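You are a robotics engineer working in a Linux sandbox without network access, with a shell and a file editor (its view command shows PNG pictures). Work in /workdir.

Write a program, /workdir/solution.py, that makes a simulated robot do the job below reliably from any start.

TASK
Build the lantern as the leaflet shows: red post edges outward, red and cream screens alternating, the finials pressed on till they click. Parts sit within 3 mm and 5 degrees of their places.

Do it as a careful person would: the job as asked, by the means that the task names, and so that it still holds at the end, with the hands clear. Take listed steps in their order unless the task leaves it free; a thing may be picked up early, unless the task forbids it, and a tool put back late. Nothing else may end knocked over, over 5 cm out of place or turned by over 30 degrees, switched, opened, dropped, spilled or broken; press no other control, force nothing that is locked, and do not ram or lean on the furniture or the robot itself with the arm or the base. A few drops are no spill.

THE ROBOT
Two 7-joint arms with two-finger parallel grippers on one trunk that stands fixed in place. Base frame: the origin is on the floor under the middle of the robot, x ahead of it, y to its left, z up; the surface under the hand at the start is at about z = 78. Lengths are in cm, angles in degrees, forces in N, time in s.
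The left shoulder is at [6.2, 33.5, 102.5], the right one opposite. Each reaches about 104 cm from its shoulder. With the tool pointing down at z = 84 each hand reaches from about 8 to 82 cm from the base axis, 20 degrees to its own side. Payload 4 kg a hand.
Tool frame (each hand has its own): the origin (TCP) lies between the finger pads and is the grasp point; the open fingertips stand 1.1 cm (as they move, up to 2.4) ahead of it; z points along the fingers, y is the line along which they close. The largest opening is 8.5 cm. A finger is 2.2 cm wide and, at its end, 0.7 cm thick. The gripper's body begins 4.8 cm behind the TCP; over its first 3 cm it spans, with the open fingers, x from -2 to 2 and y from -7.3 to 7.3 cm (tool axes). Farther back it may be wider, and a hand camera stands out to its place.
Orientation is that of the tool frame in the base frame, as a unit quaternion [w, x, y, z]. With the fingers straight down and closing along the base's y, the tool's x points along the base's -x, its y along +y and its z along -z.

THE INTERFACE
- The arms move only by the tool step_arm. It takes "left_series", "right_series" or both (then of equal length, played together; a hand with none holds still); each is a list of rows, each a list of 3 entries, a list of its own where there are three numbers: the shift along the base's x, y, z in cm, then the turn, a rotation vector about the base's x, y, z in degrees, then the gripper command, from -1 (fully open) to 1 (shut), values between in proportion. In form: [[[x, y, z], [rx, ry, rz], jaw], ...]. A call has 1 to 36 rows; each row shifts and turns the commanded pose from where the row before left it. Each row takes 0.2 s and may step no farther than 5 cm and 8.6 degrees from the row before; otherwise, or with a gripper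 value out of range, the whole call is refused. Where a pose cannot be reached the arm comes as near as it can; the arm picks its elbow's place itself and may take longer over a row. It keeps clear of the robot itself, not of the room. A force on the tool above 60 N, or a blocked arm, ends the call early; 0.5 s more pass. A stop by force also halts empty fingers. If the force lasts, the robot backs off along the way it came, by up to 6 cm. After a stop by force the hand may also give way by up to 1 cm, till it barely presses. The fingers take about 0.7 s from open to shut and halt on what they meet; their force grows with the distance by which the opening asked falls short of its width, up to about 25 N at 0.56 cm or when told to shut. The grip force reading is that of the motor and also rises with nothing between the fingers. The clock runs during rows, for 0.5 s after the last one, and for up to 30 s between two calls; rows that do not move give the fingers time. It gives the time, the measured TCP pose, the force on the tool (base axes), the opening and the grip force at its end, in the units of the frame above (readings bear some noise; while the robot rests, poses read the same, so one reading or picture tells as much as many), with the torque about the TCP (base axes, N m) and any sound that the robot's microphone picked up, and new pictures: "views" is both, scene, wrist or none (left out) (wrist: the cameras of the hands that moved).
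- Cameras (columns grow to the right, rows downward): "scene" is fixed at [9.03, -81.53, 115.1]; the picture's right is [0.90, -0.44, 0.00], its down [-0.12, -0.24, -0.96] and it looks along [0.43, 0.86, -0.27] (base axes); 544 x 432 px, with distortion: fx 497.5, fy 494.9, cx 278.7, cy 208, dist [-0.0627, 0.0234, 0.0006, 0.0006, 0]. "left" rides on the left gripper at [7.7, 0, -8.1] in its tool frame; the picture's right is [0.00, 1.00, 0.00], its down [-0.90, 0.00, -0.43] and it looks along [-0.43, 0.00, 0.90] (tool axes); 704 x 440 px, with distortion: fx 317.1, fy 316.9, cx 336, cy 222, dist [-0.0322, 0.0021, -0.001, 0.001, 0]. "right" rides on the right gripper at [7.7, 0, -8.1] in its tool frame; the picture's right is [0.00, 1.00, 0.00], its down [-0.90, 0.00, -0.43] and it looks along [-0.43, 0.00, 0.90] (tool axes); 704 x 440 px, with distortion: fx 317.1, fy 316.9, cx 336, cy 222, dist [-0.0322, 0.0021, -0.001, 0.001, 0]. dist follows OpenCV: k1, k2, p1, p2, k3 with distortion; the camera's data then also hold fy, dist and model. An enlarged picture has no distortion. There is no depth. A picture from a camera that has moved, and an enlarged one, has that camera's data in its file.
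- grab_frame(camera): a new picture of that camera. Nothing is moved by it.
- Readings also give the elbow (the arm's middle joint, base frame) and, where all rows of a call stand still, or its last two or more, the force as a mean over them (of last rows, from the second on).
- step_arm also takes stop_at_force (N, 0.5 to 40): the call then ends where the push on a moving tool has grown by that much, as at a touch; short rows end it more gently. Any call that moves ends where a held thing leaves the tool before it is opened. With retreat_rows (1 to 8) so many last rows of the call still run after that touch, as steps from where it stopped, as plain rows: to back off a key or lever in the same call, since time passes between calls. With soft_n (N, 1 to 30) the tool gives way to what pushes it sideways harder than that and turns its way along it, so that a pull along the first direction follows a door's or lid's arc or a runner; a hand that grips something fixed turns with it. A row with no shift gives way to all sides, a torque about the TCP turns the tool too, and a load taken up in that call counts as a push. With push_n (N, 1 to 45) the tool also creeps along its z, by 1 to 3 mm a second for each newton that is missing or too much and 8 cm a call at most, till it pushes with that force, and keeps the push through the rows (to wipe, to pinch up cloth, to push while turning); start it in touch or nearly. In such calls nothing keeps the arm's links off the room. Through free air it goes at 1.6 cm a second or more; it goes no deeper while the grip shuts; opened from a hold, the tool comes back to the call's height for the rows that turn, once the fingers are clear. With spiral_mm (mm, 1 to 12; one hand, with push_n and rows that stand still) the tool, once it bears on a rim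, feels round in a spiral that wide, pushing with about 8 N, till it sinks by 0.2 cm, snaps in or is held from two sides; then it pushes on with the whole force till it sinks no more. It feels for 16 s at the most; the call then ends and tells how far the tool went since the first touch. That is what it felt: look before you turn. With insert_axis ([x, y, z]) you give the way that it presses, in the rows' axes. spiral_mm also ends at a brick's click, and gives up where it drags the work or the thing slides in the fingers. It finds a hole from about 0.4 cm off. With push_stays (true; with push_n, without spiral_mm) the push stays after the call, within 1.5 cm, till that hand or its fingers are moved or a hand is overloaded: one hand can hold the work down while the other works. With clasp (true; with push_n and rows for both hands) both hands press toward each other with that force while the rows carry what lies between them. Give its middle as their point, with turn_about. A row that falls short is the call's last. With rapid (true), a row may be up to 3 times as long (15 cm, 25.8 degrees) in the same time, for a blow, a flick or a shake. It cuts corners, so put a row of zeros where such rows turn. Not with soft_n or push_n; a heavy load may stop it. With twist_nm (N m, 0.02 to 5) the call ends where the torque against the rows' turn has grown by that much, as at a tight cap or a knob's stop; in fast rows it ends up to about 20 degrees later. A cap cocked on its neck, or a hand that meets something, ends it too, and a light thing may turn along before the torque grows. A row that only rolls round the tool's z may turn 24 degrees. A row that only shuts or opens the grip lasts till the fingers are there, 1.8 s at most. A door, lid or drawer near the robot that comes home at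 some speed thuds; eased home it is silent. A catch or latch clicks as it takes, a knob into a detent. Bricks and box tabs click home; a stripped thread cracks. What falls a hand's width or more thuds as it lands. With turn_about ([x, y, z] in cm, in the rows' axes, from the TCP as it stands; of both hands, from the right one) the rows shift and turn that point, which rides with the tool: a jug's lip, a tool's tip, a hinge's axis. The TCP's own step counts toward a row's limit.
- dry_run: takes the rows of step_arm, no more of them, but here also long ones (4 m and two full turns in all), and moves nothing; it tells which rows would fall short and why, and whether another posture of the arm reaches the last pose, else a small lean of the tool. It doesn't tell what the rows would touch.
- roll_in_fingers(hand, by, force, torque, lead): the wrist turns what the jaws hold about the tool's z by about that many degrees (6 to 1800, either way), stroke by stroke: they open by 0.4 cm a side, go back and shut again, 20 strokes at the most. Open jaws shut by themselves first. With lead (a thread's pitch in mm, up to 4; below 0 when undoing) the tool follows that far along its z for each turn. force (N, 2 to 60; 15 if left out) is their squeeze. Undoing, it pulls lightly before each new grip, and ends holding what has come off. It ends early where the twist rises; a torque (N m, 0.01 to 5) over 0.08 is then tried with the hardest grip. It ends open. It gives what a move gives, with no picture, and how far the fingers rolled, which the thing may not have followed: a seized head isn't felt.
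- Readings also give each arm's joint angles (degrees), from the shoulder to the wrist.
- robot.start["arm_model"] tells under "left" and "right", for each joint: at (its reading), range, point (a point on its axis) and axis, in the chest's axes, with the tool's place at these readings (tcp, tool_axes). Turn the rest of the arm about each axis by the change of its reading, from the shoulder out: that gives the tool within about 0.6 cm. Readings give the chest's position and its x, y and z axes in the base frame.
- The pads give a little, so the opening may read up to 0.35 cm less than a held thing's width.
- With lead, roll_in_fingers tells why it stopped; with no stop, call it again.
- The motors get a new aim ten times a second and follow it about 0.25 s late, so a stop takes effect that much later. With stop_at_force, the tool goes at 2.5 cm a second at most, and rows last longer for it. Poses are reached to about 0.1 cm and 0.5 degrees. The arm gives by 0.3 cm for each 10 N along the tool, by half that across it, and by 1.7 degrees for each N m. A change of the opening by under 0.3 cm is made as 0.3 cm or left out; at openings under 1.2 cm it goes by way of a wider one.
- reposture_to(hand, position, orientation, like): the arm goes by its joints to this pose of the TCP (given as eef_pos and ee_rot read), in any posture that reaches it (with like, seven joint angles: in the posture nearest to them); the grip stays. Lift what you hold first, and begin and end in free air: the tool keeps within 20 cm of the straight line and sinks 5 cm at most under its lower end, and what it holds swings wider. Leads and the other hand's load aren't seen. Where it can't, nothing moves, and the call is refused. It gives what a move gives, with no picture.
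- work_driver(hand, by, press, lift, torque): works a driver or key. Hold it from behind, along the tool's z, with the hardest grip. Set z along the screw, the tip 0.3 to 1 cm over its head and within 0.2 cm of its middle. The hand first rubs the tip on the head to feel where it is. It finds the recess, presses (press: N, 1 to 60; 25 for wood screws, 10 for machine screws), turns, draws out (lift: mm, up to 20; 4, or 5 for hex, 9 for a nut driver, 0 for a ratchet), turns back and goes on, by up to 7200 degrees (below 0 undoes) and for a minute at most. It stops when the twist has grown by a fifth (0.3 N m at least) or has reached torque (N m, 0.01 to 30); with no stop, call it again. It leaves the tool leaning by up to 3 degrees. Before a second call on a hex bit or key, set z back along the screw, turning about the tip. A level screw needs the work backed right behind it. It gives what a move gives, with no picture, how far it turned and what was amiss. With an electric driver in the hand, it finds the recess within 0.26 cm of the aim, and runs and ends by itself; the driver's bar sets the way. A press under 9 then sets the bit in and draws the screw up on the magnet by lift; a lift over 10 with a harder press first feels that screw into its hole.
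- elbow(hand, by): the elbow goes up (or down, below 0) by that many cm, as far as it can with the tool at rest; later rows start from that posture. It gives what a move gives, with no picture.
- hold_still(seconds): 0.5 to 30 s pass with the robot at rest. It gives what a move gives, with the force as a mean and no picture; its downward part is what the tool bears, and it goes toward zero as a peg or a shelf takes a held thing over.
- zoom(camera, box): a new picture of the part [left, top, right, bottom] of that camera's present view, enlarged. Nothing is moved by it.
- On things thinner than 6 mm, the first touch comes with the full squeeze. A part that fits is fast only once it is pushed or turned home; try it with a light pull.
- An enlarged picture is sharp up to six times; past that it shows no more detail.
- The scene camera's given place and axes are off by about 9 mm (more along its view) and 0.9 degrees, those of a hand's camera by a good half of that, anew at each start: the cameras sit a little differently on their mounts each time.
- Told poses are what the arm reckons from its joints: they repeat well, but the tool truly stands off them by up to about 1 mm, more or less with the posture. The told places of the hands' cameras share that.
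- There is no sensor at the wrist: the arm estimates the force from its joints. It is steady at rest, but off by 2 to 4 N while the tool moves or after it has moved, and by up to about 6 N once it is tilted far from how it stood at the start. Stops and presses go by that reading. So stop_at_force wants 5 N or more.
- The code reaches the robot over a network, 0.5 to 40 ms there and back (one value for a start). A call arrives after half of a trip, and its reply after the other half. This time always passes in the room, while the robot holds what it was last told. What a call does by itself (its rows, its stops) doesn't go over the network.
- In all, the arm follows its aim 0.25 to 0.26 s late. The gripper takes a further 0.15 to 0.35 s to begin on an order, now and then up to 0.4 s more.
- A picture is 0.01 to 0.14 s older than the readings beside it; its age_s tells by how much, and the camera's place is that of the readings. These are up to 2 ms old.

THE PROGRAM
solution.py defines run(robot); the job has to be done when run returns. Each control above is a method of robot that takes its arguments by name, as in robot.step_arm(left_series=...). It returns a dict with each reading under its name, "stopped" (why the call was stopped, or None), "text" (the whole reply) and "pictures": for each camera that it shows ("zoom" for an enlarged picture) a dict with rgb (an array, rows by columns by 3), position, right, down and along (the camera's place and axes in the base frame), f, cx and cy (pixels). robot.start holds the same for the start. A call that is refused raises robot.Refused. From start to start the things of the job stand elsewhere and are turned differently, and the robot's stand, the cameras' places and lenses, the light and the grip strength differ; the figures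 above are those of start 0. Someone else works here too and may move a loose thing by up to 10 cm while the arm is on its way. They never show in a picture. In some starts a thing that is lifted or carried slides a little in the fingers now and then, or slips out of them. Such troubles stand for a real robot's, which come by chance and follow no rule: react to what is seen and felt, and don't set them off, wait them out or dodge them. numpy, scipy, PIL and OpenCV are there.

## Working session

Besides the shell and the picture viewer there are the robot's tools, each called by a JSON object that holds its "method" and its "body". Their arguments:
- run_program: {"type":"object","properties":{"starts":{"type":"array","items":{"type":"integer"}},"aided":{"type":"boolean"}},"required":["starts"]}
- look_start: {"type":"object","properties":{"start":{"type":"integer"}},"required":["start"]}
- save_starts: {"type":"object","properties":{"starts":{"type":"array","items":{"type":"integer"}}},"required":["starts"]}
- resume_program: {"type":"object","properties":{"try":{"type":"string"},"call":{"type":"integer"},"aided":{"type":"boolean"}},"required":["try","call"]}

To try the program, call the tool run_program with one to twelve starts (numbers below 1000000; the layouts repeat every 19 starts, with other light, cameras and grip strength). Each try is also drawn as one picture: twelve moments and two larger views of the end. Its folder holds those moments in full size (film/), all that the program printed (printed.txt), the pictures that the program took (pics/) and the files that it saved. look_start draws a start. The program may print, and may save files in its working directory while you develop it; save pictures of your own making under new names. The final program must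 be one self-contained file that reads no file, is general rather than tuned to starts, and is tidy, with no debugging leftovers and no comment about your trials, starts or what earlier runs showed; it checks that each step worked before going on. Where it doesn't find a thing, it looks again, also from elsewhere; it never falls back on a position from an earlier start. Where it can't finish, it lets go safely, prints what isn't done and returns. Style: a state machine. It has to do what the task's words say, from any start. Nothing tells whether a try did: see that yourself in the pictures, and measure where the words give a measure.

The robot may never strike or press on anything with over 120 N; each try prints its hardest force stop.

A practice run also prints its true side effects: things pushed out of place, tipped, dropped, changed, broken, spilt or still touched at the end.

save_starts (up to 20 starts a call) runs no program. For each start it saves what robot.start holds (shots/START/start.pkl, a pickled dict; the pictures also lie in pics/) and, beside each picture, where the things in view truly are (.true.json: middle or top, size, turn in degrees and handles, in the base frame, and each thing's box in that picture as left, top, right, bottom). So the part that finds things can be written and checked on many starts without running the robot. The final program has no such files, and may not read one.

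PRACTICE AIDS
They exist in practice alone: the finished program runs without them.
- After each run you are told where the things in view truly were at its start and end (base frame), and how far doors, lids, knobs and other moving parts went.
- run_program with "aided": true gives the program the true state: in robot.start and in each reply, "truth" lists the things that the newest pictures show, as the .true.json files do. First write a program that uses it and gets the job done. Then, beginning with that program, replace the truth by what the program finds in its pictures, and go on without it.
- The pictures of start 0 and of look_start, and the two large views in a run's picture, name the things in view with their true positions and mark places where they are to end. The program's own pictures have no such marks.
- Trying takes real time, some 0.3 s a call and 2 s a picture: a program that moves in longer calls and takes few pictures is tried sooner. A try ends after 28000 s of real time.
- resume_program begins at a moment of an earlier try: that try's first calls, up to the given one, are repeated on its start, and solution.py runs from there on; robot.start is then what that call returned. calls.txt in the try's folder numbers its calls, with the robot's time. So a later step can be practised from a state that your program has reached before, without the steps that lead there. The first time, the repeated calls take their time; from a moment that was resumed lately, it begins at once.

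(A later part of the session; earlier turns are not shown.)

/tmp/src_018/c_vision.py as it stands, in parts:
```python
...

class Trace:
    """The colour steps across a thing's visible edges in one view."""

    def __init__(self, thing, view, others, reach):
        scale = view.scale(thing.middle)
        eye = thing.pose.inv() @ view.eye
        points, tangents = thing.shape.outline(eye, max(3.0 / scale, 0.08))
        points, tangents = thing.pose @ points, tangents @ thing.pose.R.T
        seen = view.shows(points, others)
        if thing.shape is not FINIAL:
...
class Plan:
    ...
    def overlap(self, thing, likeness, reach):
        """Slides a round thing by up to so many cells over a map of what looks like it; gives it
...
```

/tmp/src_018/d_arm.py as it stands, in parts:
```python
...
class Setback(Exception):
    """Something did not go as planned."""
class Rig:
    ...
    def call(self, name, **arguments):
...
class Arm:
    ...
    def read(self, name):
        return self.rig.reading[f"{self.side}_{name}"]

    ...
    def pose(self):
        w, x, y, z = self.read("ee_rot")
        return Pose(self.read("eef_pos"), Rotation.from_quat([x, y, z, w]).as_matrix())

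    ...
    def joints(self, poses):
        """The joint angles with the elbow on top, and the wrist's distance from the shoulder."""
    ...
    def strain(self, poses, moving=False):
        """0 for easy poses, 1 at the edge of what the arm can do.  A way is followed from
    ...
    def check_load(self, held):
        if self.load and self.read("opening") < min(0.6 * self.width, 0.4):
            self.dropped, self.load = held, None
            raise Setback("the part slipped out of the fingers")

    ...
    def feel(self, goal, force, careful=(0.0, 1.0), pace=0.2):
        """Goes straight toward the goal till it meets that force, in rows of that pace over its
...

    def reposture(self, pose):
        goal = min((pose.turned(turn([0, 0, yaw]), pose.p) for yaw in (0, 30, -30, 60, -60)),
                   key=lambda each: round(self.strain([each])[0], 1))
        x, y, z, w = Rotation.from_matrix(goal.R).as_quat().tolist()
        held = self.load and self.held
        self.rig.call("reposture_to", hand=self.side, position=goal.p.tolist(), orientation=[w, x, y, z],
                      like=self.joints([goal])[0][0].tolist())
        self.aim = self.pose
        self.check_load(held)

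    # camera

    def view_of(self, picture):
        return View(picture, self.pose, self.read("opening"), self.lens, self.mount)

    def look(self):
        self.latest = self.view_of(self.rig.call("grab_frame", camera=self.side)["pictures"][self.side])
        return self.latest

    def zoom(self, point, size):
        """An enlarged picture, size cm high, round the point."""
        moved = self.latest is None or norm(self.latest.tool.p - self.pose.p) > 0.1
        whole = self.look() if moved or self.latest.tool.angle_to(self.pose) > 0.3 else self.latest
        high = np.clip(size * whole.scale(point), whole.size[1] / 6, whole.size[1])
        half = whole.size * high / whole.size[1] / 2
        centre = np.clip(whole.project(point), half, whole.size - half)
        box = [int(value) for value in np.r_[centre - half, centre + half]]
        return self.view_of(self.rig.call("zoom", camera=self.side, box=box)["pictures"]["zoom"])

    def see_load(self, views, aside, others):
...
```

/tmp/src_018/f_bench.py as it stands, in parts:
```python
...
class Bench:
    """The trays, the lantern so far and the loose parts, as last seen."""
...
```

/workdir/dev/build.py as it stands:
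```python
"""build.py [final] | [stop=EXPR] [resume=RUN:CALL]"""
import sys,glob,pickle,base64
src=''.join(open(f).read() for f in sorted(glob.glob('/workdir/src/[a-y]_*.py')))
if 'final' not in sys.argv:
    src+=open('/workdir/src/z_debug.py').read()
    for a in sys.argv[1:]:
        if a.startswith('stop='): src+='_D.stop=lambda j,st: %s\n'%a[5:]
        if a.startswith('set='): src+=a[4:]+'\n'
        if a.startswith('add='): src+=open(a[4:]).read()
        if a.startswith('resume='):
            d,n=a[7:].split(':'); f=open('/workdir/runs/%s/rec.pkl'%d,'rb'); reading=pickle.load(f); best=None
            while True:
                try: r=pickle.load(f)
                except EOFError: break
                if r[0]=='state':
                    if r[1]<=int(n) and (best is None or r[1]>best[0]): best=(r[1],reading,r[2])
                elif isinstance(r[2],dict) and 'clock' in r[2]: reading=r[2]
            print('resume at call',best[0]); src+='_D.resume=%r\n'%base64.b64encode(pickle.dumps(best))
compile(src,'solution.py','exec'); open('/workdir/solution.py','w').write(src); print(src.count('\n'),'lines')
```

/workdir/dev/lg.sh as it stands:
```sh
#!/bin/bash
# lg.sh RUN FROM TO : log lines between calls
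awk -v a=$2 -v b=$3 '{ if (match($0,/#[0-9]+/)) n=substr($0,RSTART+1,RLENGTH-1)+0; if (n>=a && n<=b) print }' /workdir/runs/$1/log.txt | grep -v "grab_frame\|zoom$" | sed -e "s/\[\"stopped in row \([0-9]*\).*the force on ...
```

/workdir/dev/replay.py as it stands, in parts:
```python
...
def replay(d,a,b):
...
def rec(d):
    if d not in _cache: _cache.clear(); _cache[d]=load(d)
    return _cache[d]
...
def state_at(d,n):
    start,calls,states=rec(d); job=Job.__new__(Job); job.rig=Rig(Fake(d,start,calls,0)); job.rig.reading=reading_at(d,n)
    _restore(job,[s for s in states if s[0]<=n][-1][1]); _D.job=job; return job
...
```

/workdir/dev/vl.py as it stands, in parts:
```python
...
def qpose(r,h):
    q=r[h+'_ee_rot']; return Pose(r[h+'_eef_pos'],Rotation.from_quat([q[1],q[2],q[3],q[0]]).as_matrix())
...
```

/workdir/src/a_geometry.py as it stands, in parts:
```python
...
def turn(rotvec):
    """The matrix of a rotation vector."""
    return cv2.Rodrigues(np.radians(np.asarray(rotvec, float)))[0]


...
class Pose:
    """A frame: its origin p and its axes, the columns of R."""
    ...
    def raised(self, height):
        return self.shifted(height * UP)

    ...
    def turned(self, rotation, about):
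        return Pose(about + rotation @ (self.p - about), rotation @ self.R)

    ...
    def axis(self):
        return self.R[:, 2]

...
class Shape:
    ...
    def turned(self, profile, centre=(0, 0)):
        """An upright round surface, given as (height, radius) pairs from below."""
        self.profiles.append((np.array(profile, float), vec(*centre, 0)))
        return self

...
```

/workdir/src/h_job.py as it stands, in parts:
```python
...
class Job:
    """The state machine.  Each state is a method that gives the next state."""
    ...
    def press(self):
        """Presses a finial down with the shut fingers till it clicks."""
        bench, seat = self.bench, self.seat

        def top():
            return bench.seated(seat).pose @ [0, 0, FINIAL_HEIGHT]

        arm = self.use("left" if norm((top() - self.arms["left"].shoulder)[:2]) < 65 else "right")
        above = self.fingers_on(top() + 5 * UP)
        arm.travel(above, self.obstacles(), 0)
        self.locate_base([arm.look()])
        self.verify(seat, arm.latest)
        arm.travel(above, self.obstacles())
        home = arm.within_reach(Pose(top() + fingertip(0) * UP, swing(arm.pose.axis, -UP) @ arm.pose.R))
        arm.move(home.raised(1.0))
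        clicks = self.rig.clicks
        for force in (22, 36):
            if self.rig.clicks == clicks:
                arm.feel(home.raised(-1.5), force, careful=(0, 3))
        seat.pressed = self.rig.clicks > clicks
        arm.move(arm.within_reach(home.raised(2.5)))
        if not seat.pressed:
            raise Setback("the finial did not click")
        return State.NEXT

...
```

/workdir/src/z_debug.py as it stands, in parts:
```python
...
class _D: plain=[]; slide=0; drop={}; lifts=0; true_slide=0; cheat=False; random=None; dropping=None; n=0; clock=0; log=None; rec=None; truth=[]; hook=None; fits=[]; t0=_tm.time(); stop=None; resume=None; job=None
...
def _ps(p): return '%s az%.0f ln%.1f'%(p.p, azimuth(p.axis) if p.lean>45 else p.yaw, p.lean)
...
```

```bash
cd /workdir; bash dev/lg.sh 019_start21 324 392 200 | grep -v "refit_base\|== CARRY\|== INSERT"; echo; bash dev/lg.sh 019_start23 494 506 330;  bash dev/lg.sh 019_start11 568 584 200
```

```text
      confirm [0.89] SCREEN [ 60.96 -21.56  78.8 ] az-2 ln0.3 ERR[-0.   -0.16 -0.  ] tyaw-92.0 ttilt0 moved [ 0.04 -0.22 -0.  ]
  #325 t485 step r 5  [61.01, -21.62, 93.61] F [-2.1, 1.0, -0.4] o 2.4 
  #326 t488 step r 9 f8.0 [61.04, -21.6, 89.59] F [-3.3, 1.0, -0.4] o 2.4 
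  #327 t489 step r 3  [61.03, -21.62, 91.82] F [-1.5, 1.0, -0.7] o 2.4 
     INJECT slide 2.23
  #328 t491 step r 1  [61.03, -21.62, 91.81] F [-1.5, 0.8, -0.6] o 0.41 
  #329 t493 step r 6 f25 [61.01, -21.54, 94.82] F [-2.9, 1.2, -1.2] o 0.41 
  #330 t494 step r 3  [61.03, -21.55, 97.06] F [-1.3, 1.8, -0.3] o 0.41 
  #332 t498 step r 20  [38.82, -8.74, 109.51] F [-2.2, 1.2, -1.0] o 0.41 
== ALIGN #332 t498 real715 cream screen@-150 
      see_load [0.9] ('SCREEN [38.76 -8.69 98.73] az56 ln0.3 ERR[ 0.15 -0.07  2.23] tyaw-33.0 ttilt0', 'slid', ([ 0.12,  0.02, -0.02]), ([ 0.19, -0.  ,  1.26]))
     TRUE SLIDE 2.23
== ALIGN #335 t498 real718 cream screen@-150 
      see_load [0.85] ('SCREEN [39.23 -8.89 96.5 ] az57 ln0.2 ERR[ 0.6  -0.28  0.  ] tyaw-33.0 ttilt0', 'slid', ([-0.37,  0.08,  2.21]), ([-0.02,  0.  , -0.31]))
  #339 t501 step r 3  [37.57, -7.79, 111.78] F [-1.7, 1.0, -0.7] o 0.41 
  #340 t504 step r 8 f8.0 [37.52, -7.77, 108.5] F [-0.2, 0.1, 0.5] o 0.41 
      lower [] h 14.79 foot [0.   0.01]
  #341 t507 step r 25 f6.0 [37.68, -7.84, 106.86] F [-1.2, 0.9, 0.1] o 0.41 STOP15
      lower [] h 13.15 foot [ 0.16 -0.09]
  #342 t509 step r 5 f30 [37.52, -7.79, 109.99] F [-1.1, 0.4, -0.9] o 0.41 
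      withdraw [] MISS 1 sunk 1.38 askew False
  #344 t512 step r 9  [38.42, -8.42, 111.73] F [-2.3, 0.2, 0.1] o 0.41 
== ALIGN #344 t512 real735 cream screen@-150 
      see_load [0.85] ('SCREEN [38.41 -8.52 99.57] az56 ln0.6 ERR[ 1.04 -0.67  0.57] tyaw-34.0 ttilt11', 'slid', ([-0.04,  0.01,  1.35]), ([0.47, 0.  , 0.9 ]))
     TRUE SLIDE 2.23
  #348 t513 step r 2  [37.75, -7.96, 110.9] F [-1.3, 1.5, -0.9] o 0.41 
  #349 t516 step r 8 f8.0 [37.74, -7.91, 107.68] F [-1.4, 0.3, 0.0] o 0.41 
      lower [] h 14.82 foot [-0.1   0.04]
  #350 t519 step r 25 f6.0 [37.86, -7.95, 106.24] F [-1.3, -0.4, 1.6] o 0.41 STOP13
      lower [] h 13.38 foot [ 0.04 -0.03]
  #351 t520 step r 4 f30 [37.77, -7.94, 108.55] F [-0.4, 0.9, 0.5] o 0.41 
      withdraw [] MISS 2 sunk 0.76 askew False
  #353 t523 step r 9  [38.8, -8.54, 110.86] F [-2.2, 0.4, 0.1] o 0.41 
== ALIGN #353 t523 real752 cream screen@-150 
      see_load [0.74] ('SCREEN [38.9  -8.39 99.32] az57 ln0.6 ERR[ 1.76 -1.04  0.72] tyaw-32.0 ttilt21', 'slid', ([-0.  ,  0.06,  0.73]), ([-0.12,  0.  ,  0.39]))
     TRUE SLIDE 2.23
  #357 t526 step r 2  [37.72, -7.9, 110.3] F [-2.9, 0.7, -1.0] o 0.41 
  #358 t528 step r 8 f8.0 [37.74, -7.99, 107.06] F [-1.1, 0.8, 0.7] o 0.41 
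      lower [] h 14.82 foot [-0.15  0.13]
  #359 t532 step r 25 f6.0 [37.83, -8.13, 105.62] F [-0.4, -1.3, 0.3] o 0.41 STOP14
      lower [] h 13.38 foot [-0.01 -0.07]
  #360 t533 step r 4 f30 [37.76, -8.04, 107.2] F [-1.4, 1.5, -0.1] o 0.41 
      withdraw [] MISS 3 sunk 0.14 askew False
  #362 t536 step r 9  [38.81, -8.59, 110.22] F [-1.5, 0.4, -0.6] o 0.41 
== ALIGN #362 t536 real802 cream screen@-150 
      see_load [0.73] ('SCREEN [38.8 -8.5 99.3] az56 ln0.2 ERR[ 2.41 -1.49  0.8 ] tyaw-33.0 ttilt32', 'slid', ([0.06, 0.1 , 0.11]), ([ 0.17, -0.  ,  0.75]))
     TRUE SLIDE 2.23
  #366 t538 step r 2  [37.83, -8.07, 109.56] F [-1.7, 0.8, -0.8] o 0.41 
  #367 t541 step r 8 f8.0 [37.91, -8.04, 106.37] F [-1.4, 0.4, -0.6] o 0.41 
      lower [] h 14.75 foot [-0.03 -0.02]
  #368 t544 step r 25 f6.0 [38.0, -7.98, 105.11] F [-1.8, 0.8, -1.3] o 0.41 STOP12
      lower [] h 13.49 foot [0.09 0.05]
  #369 t545 step r 4 f30 [37.97, -8.08, 106.54] F [-1.0, -0.4, 1.0] o 0.41 
      withdraw [] MISS 4 sunk -0.37 askew False
  #371 t548 step r 9  [38.81, -8.74, 109.66] F [-0.9, 0.4, -0.6] o 0.41 
== ALIGN #371 t548 real851 cream screen@-150 
      see_load [0.81] ('SCREEN [38.81 -8.72 99.25] az56 ln0.2 ERR[ 2.4  -1.51  1.25] tyaw-32.0 ttilt33', 'slid', ([ 0.04,  0.03, -0.4 ]), ([0.39, 0.  , 1.03]))
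     TRUE SLIDE 2.23
  #375 t551 step r 2  [37.94, -7.93, 109.12] F [-2.3, 0.5, -1.4] o 0.41 
  #376 t553 step r 8 f8.0 [37.93, -7.95, 105.89] F [-2.2, 1.1, 0.3] o 0.41 
      lower [] h 14.78 foot [0.05 0.05]
  #377 t556 step r 25 f6.0 [37.92, -7.96, 104.6] F [-1.4, 1.1, -0.8] o 0.41 STOP13
      lower [] h 13.49 foot [0.05 0.08]
  #378 t558 step r 4 f30 [37.89, -7.98, 106.05] F [-1.9, 1.4, 0.7] o 0.41 
      withdraw [] MISS 5 sunk -0.88 askew False
  #380 t560 step r 9  [38.89, -8.59, 109.12] F [-2.6, 0.0, 0.0] o 0.41 
== ALIGN #380 t560 real874 cream screen@-150 
      see_load [0.8] ('SCREEN [38.9  -8.68 99.22] az57 ln0.5 ERR[ 2.81 -1.83  1.12] tyaw-32.0 ttilt41', 'slid', ([-0.03,  0.  , -0.9 ]), ([0.48, 0.  , 0.99]))
     TRUE SLIDE 2.23
  #384 t563 step r 2  [37.69, -7.92, 108.64] F [-0.8, 0.0, -1.1] o 0.41 
  #385 t566 step r 8 f8.0 [37.74, -7.82, 105.41] F [-1.3, 0.1, 0.2] o 0.41 
      lower [] h 14.81 foot [-0.12  0.  ]
  #386 t571 step r 25 f6.0 [37.7, -7.81, 101.85] F [-1.7, 1.4, 2.0] o 0.41 
      lower [] h 11.25 foot [-0.19  0.04]
  #387 t575 step r 20 f8.0 [37.83, -8.01, 94.4] F [-0.7, 0.0, 0.5] o 0.41 STOP10
      lower [] h 3.80 foot [-0.01 -0.13]
  #388 t577 step r 12 f16.0 [37.72, -7.78, 94.29] F [-0.4, 0.8, -0.3] o 0.41 STOP4
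      lower [] h 3.69 foot [-0.12  0.16]
  #389 t582 step r 13 f30 [37.7, -7.88, 105.61] F [-1.4, 0.4, -1.1] o 0.41 
      withdraw [] MISS 6 sunk -0.88 askew True
  #391 t589 step r 32  [36.82, -7.3, 108.58] F [-1.6, 1.3, -1.5] o 0.41 
== ALIGN #391 t589 real926 cream screen@-150 

  #494 t726 step l 1  [41.35, 17.55, 81.57] F [1.2, 1.2, 1.3] o 1.73 
  #495 t728 step l 6 f25 [41.35, 17.57, 84.53] F [1.2, 0.7, 1.0] o 1.73 
== CARRY #495 t728 real1102 finial@-120 
  #496 dry left hand would fall short: row 18, 19, 20, 21, 22, 24, 25 (row 18: joint 1 at its end (1 is at the shoulder); short by 1.5 cm and 6.0 degrees; another posture of the arm reaches the last pose)
  #497 dry left hand would fall short: row 19, 20, 21, 22, 23, 25, 26, 27 (row 19: joint 1 at its end (1 is at the shoulder); short by 0.9 cm and 3.0 degrees; another posture of the arm reaches the last pose)
  #498 dry left hand would fall short: row 19, 20, 21, 22, 23, 25, 26, 27, 28 (row 19: joint 1 at its end (1 is at the shoulder); short by 0.4 cm and 1.0 degrees; another posture of the arm reaches the last pose)
  #499 t730 step l 7  [41.32, 17.57, 100.58] F [1.3, 0.8, 1.0] o 1.73 
  #500 reposture_to REFUSED reposture_to was refused: it found no way there; nothing moved
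  #501 t732 step l 8  [39.05, 41.06, 110.56] F [1.0, 0.9, 0.5] o 1.73 
  #502 reposture_to REFUSED reposture_to was refused: it found no way there; nothing moved
!! SETBACK reposture_to was refused: it found no way there; nothing moved
== RECOVER #502 t732 real1109 finial@-120 
== CARRY #502 t732 real1109 finial@-120 
  #504 t737 step l 22  [44.38, -8.81, 98.58] F [3.0, 0.5, 1.0] o 1.73 
== ALIGN #504 t737 real1115 finial@-120 
      see_load [0.89] ('FINIAL [ 44.15 -10.58  96.26] az82 ln0.1 ERR[ 0.05  0.12 -0.1 ] tyaw98.0 ttilt1', 'slid', ([-0.07, -0.02, -0.08]), ([-0.  ,  0.  , -0.04]))
      refit_base [0.67] (True, 'BASE [47.38 -2.14 80.7 ] az7 ln0.0 ERR[0.08 0.16 0.05] tyaw7.0 ttilt0')
      pinned [0.88] [-0.  0.  0.]
     TRUE SLIDE 0.00
== INSERT #506 t737 real1118 finial@-120 
  #568 t833 step l 13 f22 [31.11, -10.19, 98.57] F [2.1, -0.6, -0.8] o 0.0 ['heard: snap', "stopped in row 13 (left hand): the force on the tool changed by as much as was asked; the commanded pose now
  #569 t834 step l 3  [31.12, -10.07, 101.03] F [2.6, -2.1, -1.8] o 0.0 
== NEXT #569 t834 real1264 finial@180 
== PRESS #569 t834 real1264 finial@-120 
  #571 t836 step l 5  [36.25, -16.29, 103.53] F [0.8, -0.4, 0.2] o 0.0 
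      refit_base [0.57, 0.55] (True, 'BASE [39.05 -8.94 80.7 ] az9 ln0.0 ERR[-0.15  0.16  0.05] tyaw-171.0 ttilt0')
      is_seated [0.8] ('finial', True_)
  #573 t838 step l 4  [36.19, -16.28, 99.49] F [1.6, -1.7, 1.3] o 0.0 
  #574 t841 step l 13 f22 [36.26, -16.58, 98.56] F [1.8, 0.2, 21.5] o 0.0 
  #575 t844 step l 8 f36 [36.26, -16.63, 98.56] F [2.3, 1.1, 20.6] o 0.0 
  #576 t845 step l 3  [36.16, -16.35, 101.09] F [2.8, -1.1, -1.4] o 0.0 
!! SETBACK the finial did not click
== RECOVER #576 t845 real1280 finial@-120 
== NEXT #576 t845 real1280 finial@-120 
== PRESS #576 t845 real1280 finial@-120 
  #578 t846 step l 3  [36.15, -16.36, 103.53] F [4.0, 0.0, -1.0] o 0.0 
      refit_base [0.6, 0.61] (True, 'BASE [39.03 -8.97 80.7 ] az9 ln0.0 ERR[-0.17  0.13  0.05] tyaw-171.0 ttilt0')
      is_seated [0.85] ('finial', True_)
  #580 t848 step l 4  [36.08, -16.37, 99.55] F [3.6, -0.5, 3.0] o 0.0 
  #581 t851 step l 13 f22 [36.23, -16.57, 98.55] F [3.0, 2.9, 23.5] o 0.0 ['heard: snap']
  #582 t852 step l 3  [36.16, -16.44, 101.06] F [2.8, 1.4, 1.0] o 0.0 
== NEXT #582 t852 real1292 finial@-120 
== PRESS #582 t852 real1292 finial@-60 
  #584 t854 step l 5  [44.06, -15.17, 103.51] F [0.0, 0.0, -0.5] o 0.0 
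```

```bash
cd /workdir; cat > /tmp/t3.py <<'E'
import sys; sys.argv=['x']
exec(open('dev/replay.py').read())
d='019_start23'; start,calls,_=rec(d); job=state_at(d,495); arm=job.arms['left']
print(start['arm_model']['left']['range'])
for n in range(440,530):
    nm,a,r=calls[n]
    if nm=='reposture_to': print(n,a)
    if isinstance(r,dict) and 'clock' in r and 'left_series' in a and len(a['left_series'])>6:
        p=qpose(r,'left'); print(n,np.array(r['left_joint angles']).round(),arm.joints([p])[0][0].round(),p.p.round(),p.axis.round(1),r['left_elbow'])
E
python3 /tmp/t3.py
```

```text
[[-175.0, 175.0], [-126.0, 126.0], [-175.0, 175.0], [2.0, 145.0], [-175.0, 175.0], [-117.0, 117.0], [-175.0, 175.0]]
442 [  3.  44. -38. 108.  15.  51. -55.] [ 29.  37.   0. 109. -15.  51. -24.] [33. 11. 81.] [-0.3 -0.  -0.9] [35.1, 31.99, 132.8]
446 [  60.   44.  -17.   98.   93.   76. -138.] [  70.   43.    0.   99.   87.   66. -138.] [51. -9. 98.] [ 0.9  0.1 -0.3] [21.32, 8.1, 132.79]
451 [  61.   46.  -16.   99.   94.   77. -142.] [  71.   45.    0.  100.   88.   67. -142.] [50. -9. 96.] [ 0.9  0.1 -0.3] [21.4, 6.8, 131.62]
457 [  9.  34.  43. 134. -51.  70.  -1.] [-22.  29.   0. 133. -41.  53. -19.] [29. 25. 86.] [-0.2 -0.6 -0.8] [29.39, 29.89, 137.29]
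461 [ 12.  42.  37. 140. -66.  63.   9.] [-14.  38.   0. 139. -59.  42.  -5.] [28. 21. 81.] [-0.1 -0.6 -0.8] [34.11, 27.5, 133.32]
465 [  68.   54.   31.   56.   25.   84. -104.] [  56.   52.    0.   55.   47.   92. -115.] [56. -1. 99.] [ 0.5  0.6 -0.6] [19.18, 1.41, 127.01]
470 [  70.   56.   30.   56.   24.   84. -107.] [  58.   54.    0.   55.   46.   92. -118.] [54. -3. 97.] [ 0.5  0.6 -0.6] [18.4, 0.11, 125.7]
476 [ 90. -37. 100. 132.  26.  41.  64.] [-32.  15.   0. 131. -29.  43. 125.] [34. 38. 88.] [ 0.1 -0.3 -0.9] [7.12, 57.89, 136.41]
480 [106. -40. 120. 137.  36.  24.  57.] [-28.  26.   0. 136. -44.  29. 139.] [35. 36. 82.] [ 0.1 -0.3 -0.9] [15.0, 58.18, 135.0]
484 [147. -56. 108. 108.  39.  60.  81.] [ 11.  33.   0. 107. -21.  53. 138.] [41. 17. 85.] [-0.2 -0.2 -0.9] [35.9, 50.5, 126.32]
485 [148. -59. 111. 110.  42.  57.  80.] [ 11.  37.   0. 108. -22.  49. 140.] [41. 17. 82.] [-0.2 -0.2 -0.9] [37.22, 50.51, 124.61]
489 [156. -43. 142.  96.   1.  66. -56.] [  2.  38.   0.  95. -23.  70. -35.] [44. 20. 88.] [-0.4 -0.4 -0.9] [32.8, 43.1, 133.29]
493 [158. -49. 140. 104.   5.  54. -60.] [  6.  42.   0. 102. -27.  59. -32.] [41. 18. 82.] [-0.4 -0.4 -0.9] [35.6, 43.37, 130.6]
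499 [152. -32. 132.  91.  -4.  81. -63.] [  6.  25.   0.  90. -23.  85. -45.] [ 41.  18. 101.] [-0.4 -0.4 -0.9] [25.88, 41.69, 138.5]
500 {'hand': 'left', 'position': [41.35, 17.57, 100.53], 'orientation': [-6.836181089442315e-18, 0.9220633683509135, 0.3870389447398897, 3.6440669918094794e-17], 'like': [23.577240878691654, 13.126551812435082, 0.0, 99.36101011880496, 2.680468484000152e-15, 67.51243806875998, -69.11799869621608]}
501 [121.  -4. 135.  93.   3.  84. -32.] [-13.   4.   0.  92.   0.  85. -32.] [ 39.  41. 111.] [-0.  0. -1.] [8.51, 34.1, 144.49]
502 {'hand': 'left', 'position': [38.9966, 40.9988, 110.49], 'orientation': [-6.836181089442315e-18, 0.9220633683509135, 0.3870389447398897, 3.6440669918094794e-17], 'like': [-13.62699485989154, 3.684715017611963, 0.0, 91.9132090623818, 1.5425820388771042e-15, 84.40207592000624, -31.913762957632894]}
504 [156. -61. 103. 105.   5.  25.  69.] [ 20.  34.   0. 104. -77.  61. 131.] [44. -9. 99.] [-0.1 -0.9 -0.5] [39.9, 46.6, 123.5]
509 [155. -63. 104. 107.   7.  24.  70.] [ 19.  36.   0. 105. -78.  61. 135.] [45. -8. 96.] [-0.1 -0.9 -0.5] [40.4, 47.51, 121.92]
515 [150. -50.  91. 122.  55.  70. 130.] [  26.   17.    0.  121.    0.   42. -170.] [36. 18. 88.] [ 0.  0. -1.] [34.4, 47.89, 129.7]
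519 [156. -56. 102. 127.  67.  62. 123.] [  26.   27.    0.  125.    0.   28. -170.] [36. 18. 81.] [ 0.  0. -1.] [37.99, 46.09, 126.51]
523 [130. -42. 124. 113.  46.  51.  59.] [-10.  30.   0. 112.   0.  39. 101.] [46. 40. 84.] [-0.  0. -1.] [24.89, 53.39, 134.1]
524 [132. -44. 128. 115.  50.  46.  56.] [-10.  33.   0. 113.  -0.  33. 100.] [46. 40. 81.] [ 0. -0. -1.] [26.7, 53.52, 132.91]
528 [164. -40. 134. 111.  58.  72.  27.] [ 18.  32.   0. 109.  35.  55.  47.] [46. 35. 87.] [-0.   0.5 -0.9] [32.19, 38.61, 135.0]
```

```bash
cd /workdir; grep -H " repo \|reposture_to REF\| elbo " runs/*/log.txt | cut -c1-230 | tail -22
```

```text
runs/018_start1/log.txt:  #2 t6 repo r 0  [47.4, -26.63, 117.07] F [-1.8, 1.1, -2.3] o 8.52 
runs/018_start12/log.txt:  #2 t16 repo r 0  [44.84, -30.76, 114.39] F [0.4, -0.2, 1.6] o 8.52 
runs/018_start14/log.txt:  #2 t16 repo r 0  [44.39, -31.36, 113.35] F [0.6, 0.4, -1.0] o 8.53 
runs/018_start16/log.txt:  #2 t16 repo r 0  [46.62, -27.84, 116.21] F [1.0, 0.3, -0.4] o 8.52 
runs/018_start2/log.txt:  #2 t6 repo r 0  [40.27, -22.34, 113.81] F [-0.7, 1.0, -0.5] o 8.52 
runs/018_start4/log.txt:  #2 t16 repo r 0  [45.58, -29.52, 116.09] F [-1.4, -0.8, 0.2] o 8.53 
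runs/018_start5/log.txt:  #2 t6 repo r 0  [47.34, -26.82, 113.56] F [0.2, 1.4, -1.6] o 8.51 
runs/018_start7/log.txt:  #2 t16 repo r 0  [45.42, -29.79, 114.8] F [-0.2, 2.3, -0.6] o 8.53 
runs/019_start11/log.txt:  #2 t5 repo r 0  [50.82, -39.26, 114.39] F [0.9, -0.1, -1.3] o 8.52 
runs/019_start12/log.txt:  #2 t16 repo r 0  [44.83, -30.7, 114.39] F [0.4, -0.3, 1.4] o 8.52 
runs/019_start12/log.txt:  #420 reposture_to REFUSED reposture_to was refused: it found no way there; nothing moved
runs/019_start12/log.txt:  #422 t656 repo l 0  [38.98, 41.03, 110.45] F [0.2, -1.6, 0.3] o 1.76 
runs/019_start16/log.txt:  #2 t16 repo r 0  [46.62, -27.84, 116.21] F [1.0, 0.3, -0.4] o 8.52 
runs/019_start17/log.txt:  #2 t15 repo r 0  [42.6, -33.76, 116.13] F [0.0, 0.5, -0.1] o 8.51 
runs/019_start20/log.txt:  #2 t16 repo r 0  [46.6, -27.98, 115.94] F [-0.2, -0.2, -2.1] o 8.52 
runs/019_start21/log.txt:  #2 t16 repo r 0  [45.36, -29.81, 115.38] F [-1.4, 1.1, -0.7] o 8.52 
runs/019_start22/log.txt:  #2 t16 repo r 0  [43.99, -31.87, 113.6] F [0.5, 0.9, -0.9] o 8.53 
runs/019_start23/log.txt:  #2 t16 repo r 0  [45.4, -29.86, 114.52] F [-1.2, 1.8, 0.8] o 8.51 
runs/019_start23/log.txt:  #500 reposture_to REFUSED reposture_to was refused: it found no way there; nothing moved
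runs/019_start23/log.txt:  #502 reposture_to REFUSED reposture_to was refused: it found no way there; nothing moved
runs/019_start24/log.txt:  #1 t6 repo r 0  [38.02, -26.01, 113.3] F [-1.1, -0.1, 0.5] o 8.53 
runs/019_start25/log.txt:  #2 t16 repo r 0  [45.02, -30.44, 115.64] F [0.2, 1.6, 0.9] o 8.51 
```

```bash
cd /workdir; cat > dev/flip.py <<'E'
def run(robot):
    job=Job(robot); _D.job=job; arm=job.arms['left']; R=job.arms['right']
    R.reposture(R.rest)
    def rp(p,like,tag):
        x,y,z,w=Rotation.from_matrix(p.R).as_quat().tolist()
        try:
            k={} if like is None else {'like':list(map(float,like))}
            r=job.rig.call('reposture_to',hand='left',position=p.p.tolist(),orientation=[w,x,y,z],**k); arm.aim=arm.pose
            print(tag,'ok',np.round(arm.read('joint angles')),r['clock']); return True
        except Setback as e: print(tag,'REFUSED'); return False
    P=Pose([39,41,110.5],Rotation.from_quat([0.92206,0.38704,0,0]).as_matrix())
    Q=Pose([41.35,17.57,105.53],P.R)
    for base,flip in ((P,[121,-4,135,93,3,84,-32]),(Q,[152,-32,132,91,-4,81,-63])):
        for dz,yaw,dq in ((0,0,0),(0,30,0),(0,-60,0),(6,0,0),(0,0,30),(0,0,60)):
            if abs(arm.read('joint angles')[2])<100 and not rp(base,flip,'flip'): continue
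            g=base.raised(dz).turned(turn([0,0,yaw]),base.p); like=arm.joints([g])[0][0]+[dq,0,dq,0,0,0,0]
            rp(g,like,'back %s'%((dz,yaw,dq),))
    rp(Q,[152,-32,132,91,-4,81,-63],'flip')
    for by in (10,10):
        r=job.rig.call('elbow',hand='left',by=by); print('elbow',np.round(arm.read('joint angles')),r['clock'])
E
python3 dev/build.py add=dev/flip.py
```

```text
2508 lines
```

{"method": "run_program", "body": {"starts": [23], "aided": true}}

```text
start 23: the program ran to its end; ended at 146 s after 28 calls; force stops 0; side effects: none; picture: runs/020_start23/film.png
truly, at the start (base frame, cm): lantern base middle [47.3, -2.3, 79.3], turned 7.0 degrees; battery candle middle [41.2, 8.5, 80.6], turned 175.0 degrees; top ring middle [40.2, -25.5, 80.5], turned -94.0 degrees; lantern post middle [48.0, 32.1, 86.7], turned -90.0 degrees; lantern screen middle [52.3, -31.4, 84.7], turned -94.0 degrees; lantern post middle [48.0, 25.1, 86.7], turned -90.0 degrees; lantern screen middle [53.0, -21.1, 84.7], turned -94.0 degrees; lantern post middle [48.0, 18.1, 86.7], turned -90.0 degrees; lantern screen middle [57.5, -21.3, 84.7], turned -94.0 degrees; lantern post middle [55.0, 32.1, 86.7], turned -90.0 degrees; lantern screen middle [56.8, -31.7, 84.7], turned -94.0 degrees; lantern post middle [55.0, 25.1, 86.7], turned -90.0 degrees; lantern screen middle [61.3, -32.0, 84.7], turned -94.0 degrees; lantern post middle [55.0, 18.1, 86.7], turned -90.0 degrees; lantern screen middle [62.0, -21.6, 84.7], turned -94.0 degrees; brass finial middle [34.4, 35.7, 79.7], turned 109.0 degrees
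truly, at the end (base frame, cm): lantern base middle [47.3, -2.3, 79.3], turned 7.0 degrees; battery candle middle [41.2, 8.5, 80.6], turned 175.0 degrees; top ring middle [40.2, -25.5, 80.5], turned -94.0 degrees; lantern post middle [48.0, 32.1, 86.7], turned -90.0 degrees; lantern screen middle [52.3, -31.4, 84.7], turned -94.0 degrees; lantern post middle [48.0, 25.1, 86.7], turned -90.0 degrees; lantern screen middle [53.0, -21.1, 84.7], turned -94.0 degrees; lantern post middle [48.0, 18.1, 86.7], turned -90.0 degrees; lantern screen middle [57.5, -21.3, 84.7], turned -94.0 degrees; lantern post middle [55.0, 32.1, 86.7], turned -90.0 degrees; lantern screen middle [56.8, -31.7, 84.7], turned -94.0 degrees; lantern post middle [55.0, 25.1, 86.7], turned -90.0 degrees; lantern screen middle [61.3, -32.0, 84.7], turned -94.0 degrees; lantern post middle [55.0, 18.1, 86.7], turned -90.0 degrees; lantern screen middle [62.0, -21.6, 84.7], turned -94.0 degrees; brass finial middle [34.4, 35.7, 79.7], turned 109.0 degrees
flip ok [112.  -4. 125.  94.   3.  84. -32.] 14.1
back (0, 0, 0) ok [-12.   4.   2.  92.  -0.  84. -31.] 20.4
flip ok [-15.   4.  -1.  92.   0.  84. -32.] 26.7
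back (0, 30, 0) ok [-14.   4.   0.  92.  -0.  84. -62.] 28.9
flip ok [-17.   4.  -3.  92.   0.  85. -32.] 35.2
back (0, -60, 0) ok [-19.   4.  -6.  92.   1.  85.  28.] 38.9
flip ok [-18.   4.  -4.  92.   0.  84. -32.] 45.2
back (6, 0, 0) ok [-18.   4.  -4.  81.   0.  95. -32.] 46.5
flip ok [-17.   4.  -4.  92.   0.  84. -32.] 52.8
back (0, 0, 30) ok [ 12.   3.  28.  93.  -1.  84. -30.] 55.0
flip ok [-20.   4.  -6.  92.   0.  84. -32.] 60.1
back (0, 0, 60) ok [ 40.   4.  58.  93.  -4.  85. -26.] 63.7
flip ok [157. -15. 124.  94.  13.  77. -80.] 69.6
back (0, 0, 0) ok [ 25.  11.   2.  93.  -1.  76. -68.] 76.2
flip ok [158. -15. 126.  94.  12.  77. -80.] 82.9
back (0, 30, 0) ok [ 24.  11.   1.  93.  -0.  76. -99.] 89.5
flip ok [158. -15. 126.  94.  13.  77. -80.] 96.1
back (0, -60, 0) ok [25. 11.  2. 93. -0. 76. -8.] 102.8
flip ok [158. -15. 125.  94.  13.  77. -80.] 109.4
back (6, 0, 0) ok [ 24.  10.   0.  83.  -0.  87. -69.] 116.1
flip ok [158. -15. 125.  94.  13.  77. -80.] 122.7
back (0, 0, 30) ok [ 48.  11.  30.  94.  -6.  77. -63.] 128.3
flip ok [158. -15. 125.  94.  13.  77. -80.] 133.9
back (0, 0, 60) ok [ 68.  15.  57.  94. -12.  78. -55.] 138.6
flip ok [158. -15. 126.  94.  12.  78. -80.] 143.3
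elbow [173. -12. 147.  93.   6.  77. -73.] 144.9
elbow [173. -12. 147.  93.   6.  77. -73.] 145.7
```

```bash
cd /workdir; python3 - <<'E'
def sub(p,a,b):
    s=open(p).read(); assert s.count(a)==1,(p,a,s.count(a)); open(p,'w').write(s.replace(a,b))
s=open('src/d_arm.py').read()
old=s[s.index("    def reposture(self, pose):"):s.index("    # camera\n")]
sub('src/d_arm.py',old,'''    def reposture(self, pose):
        goals = [pose.turned(turn([0, 0, yaw]), pose.p) for yaw in (0, 30, -30, 60, -60)]
        held = self.load and self.held
        for goal in sorted(goals, key=lambda each: round(self.strain([each])[0], 1)):
            x, y, z, w = Rotation.from_matrix(goal.R).as_quat().tolist()
            with contextlib.suppress(Setback):
                self.rig.call("reposture_to", hand=self.side, position=goal.p.tolist(), orientation=[w, x, y, z],
                              like=self.joints([goal])[0][0].tolist())
                break
        else:
            raise Setback(f"the {self.side} arm can't change its posture")
        self.aim = self.pose
        self.check_load(held)

''')
sub('src/d_arm.py','''        box = [int(value) for value in np.r_[centre - half, centre + half]]
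        return self.view_of(self.rig.call("zoom", camera=self.side, box=box)["pictures"]["zoom"])
''','''        left, top, right, bottom = box = [int(value) for value in np.r_[centre - half, centre + half]]
        picture = self.rig.call("zoom", camera=self.side, box=box)["pictures"]["zoom"]
        return self.view_of({**picture, "rgb": exposed_like(picture["rgb"], whole.rgb[top:bottom, left:right])})
''')
sub('src/c_vision.py','''class Trace:
''','''def exposed_like(rgb, model):
    """The picture with the levels of another that shows the same."""
    own, wanted = (np.percentile(each, (3, 25, 50, 75, 97)) for each in (rgb, model))
    return np.interp(rgb, [0, *own, 255], [0, *wanted, 255 * math.sqrt(wanted[-1] / own[-1])])


class Trace:
''')
sub('src/h_job.py','arm.feel(home.raised(-1.5), force, careful=(0, 3))','arm.feel(home.raised(-2.8), force, careful=(0, 4))')
E
cat > /tmp/t4.py <<'E'
import sys; sys.argv=['x']
exec(open('dev/replay.py').read())
# colour of candle under old/new zoom
for d,a,b in (('019_start22',0,60),):
    _m=Bench.match_round
    def m(self,kind,guess,view,plan,likeness):
        r=_m(self,kind,guess,view,plan,likeness)
        if r[0]>1: print(kind.name,round(r[0],2),round(plan.overlap(r[1],likeness,1)[1],2),_ps(r[1].pose))
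        return r
    Bench.match_round=m
    replay(d,a,b)
E
python3 /tmp/t4.py
```

```text
candle 1.89 0.78 [41.87 21.76 78.81] az-0 ln0.0
candle 1.01 0.63 [40.02 18.28 81.05] az46 ln93.9
DIVERGED at 46 zoom vs dry_run
```

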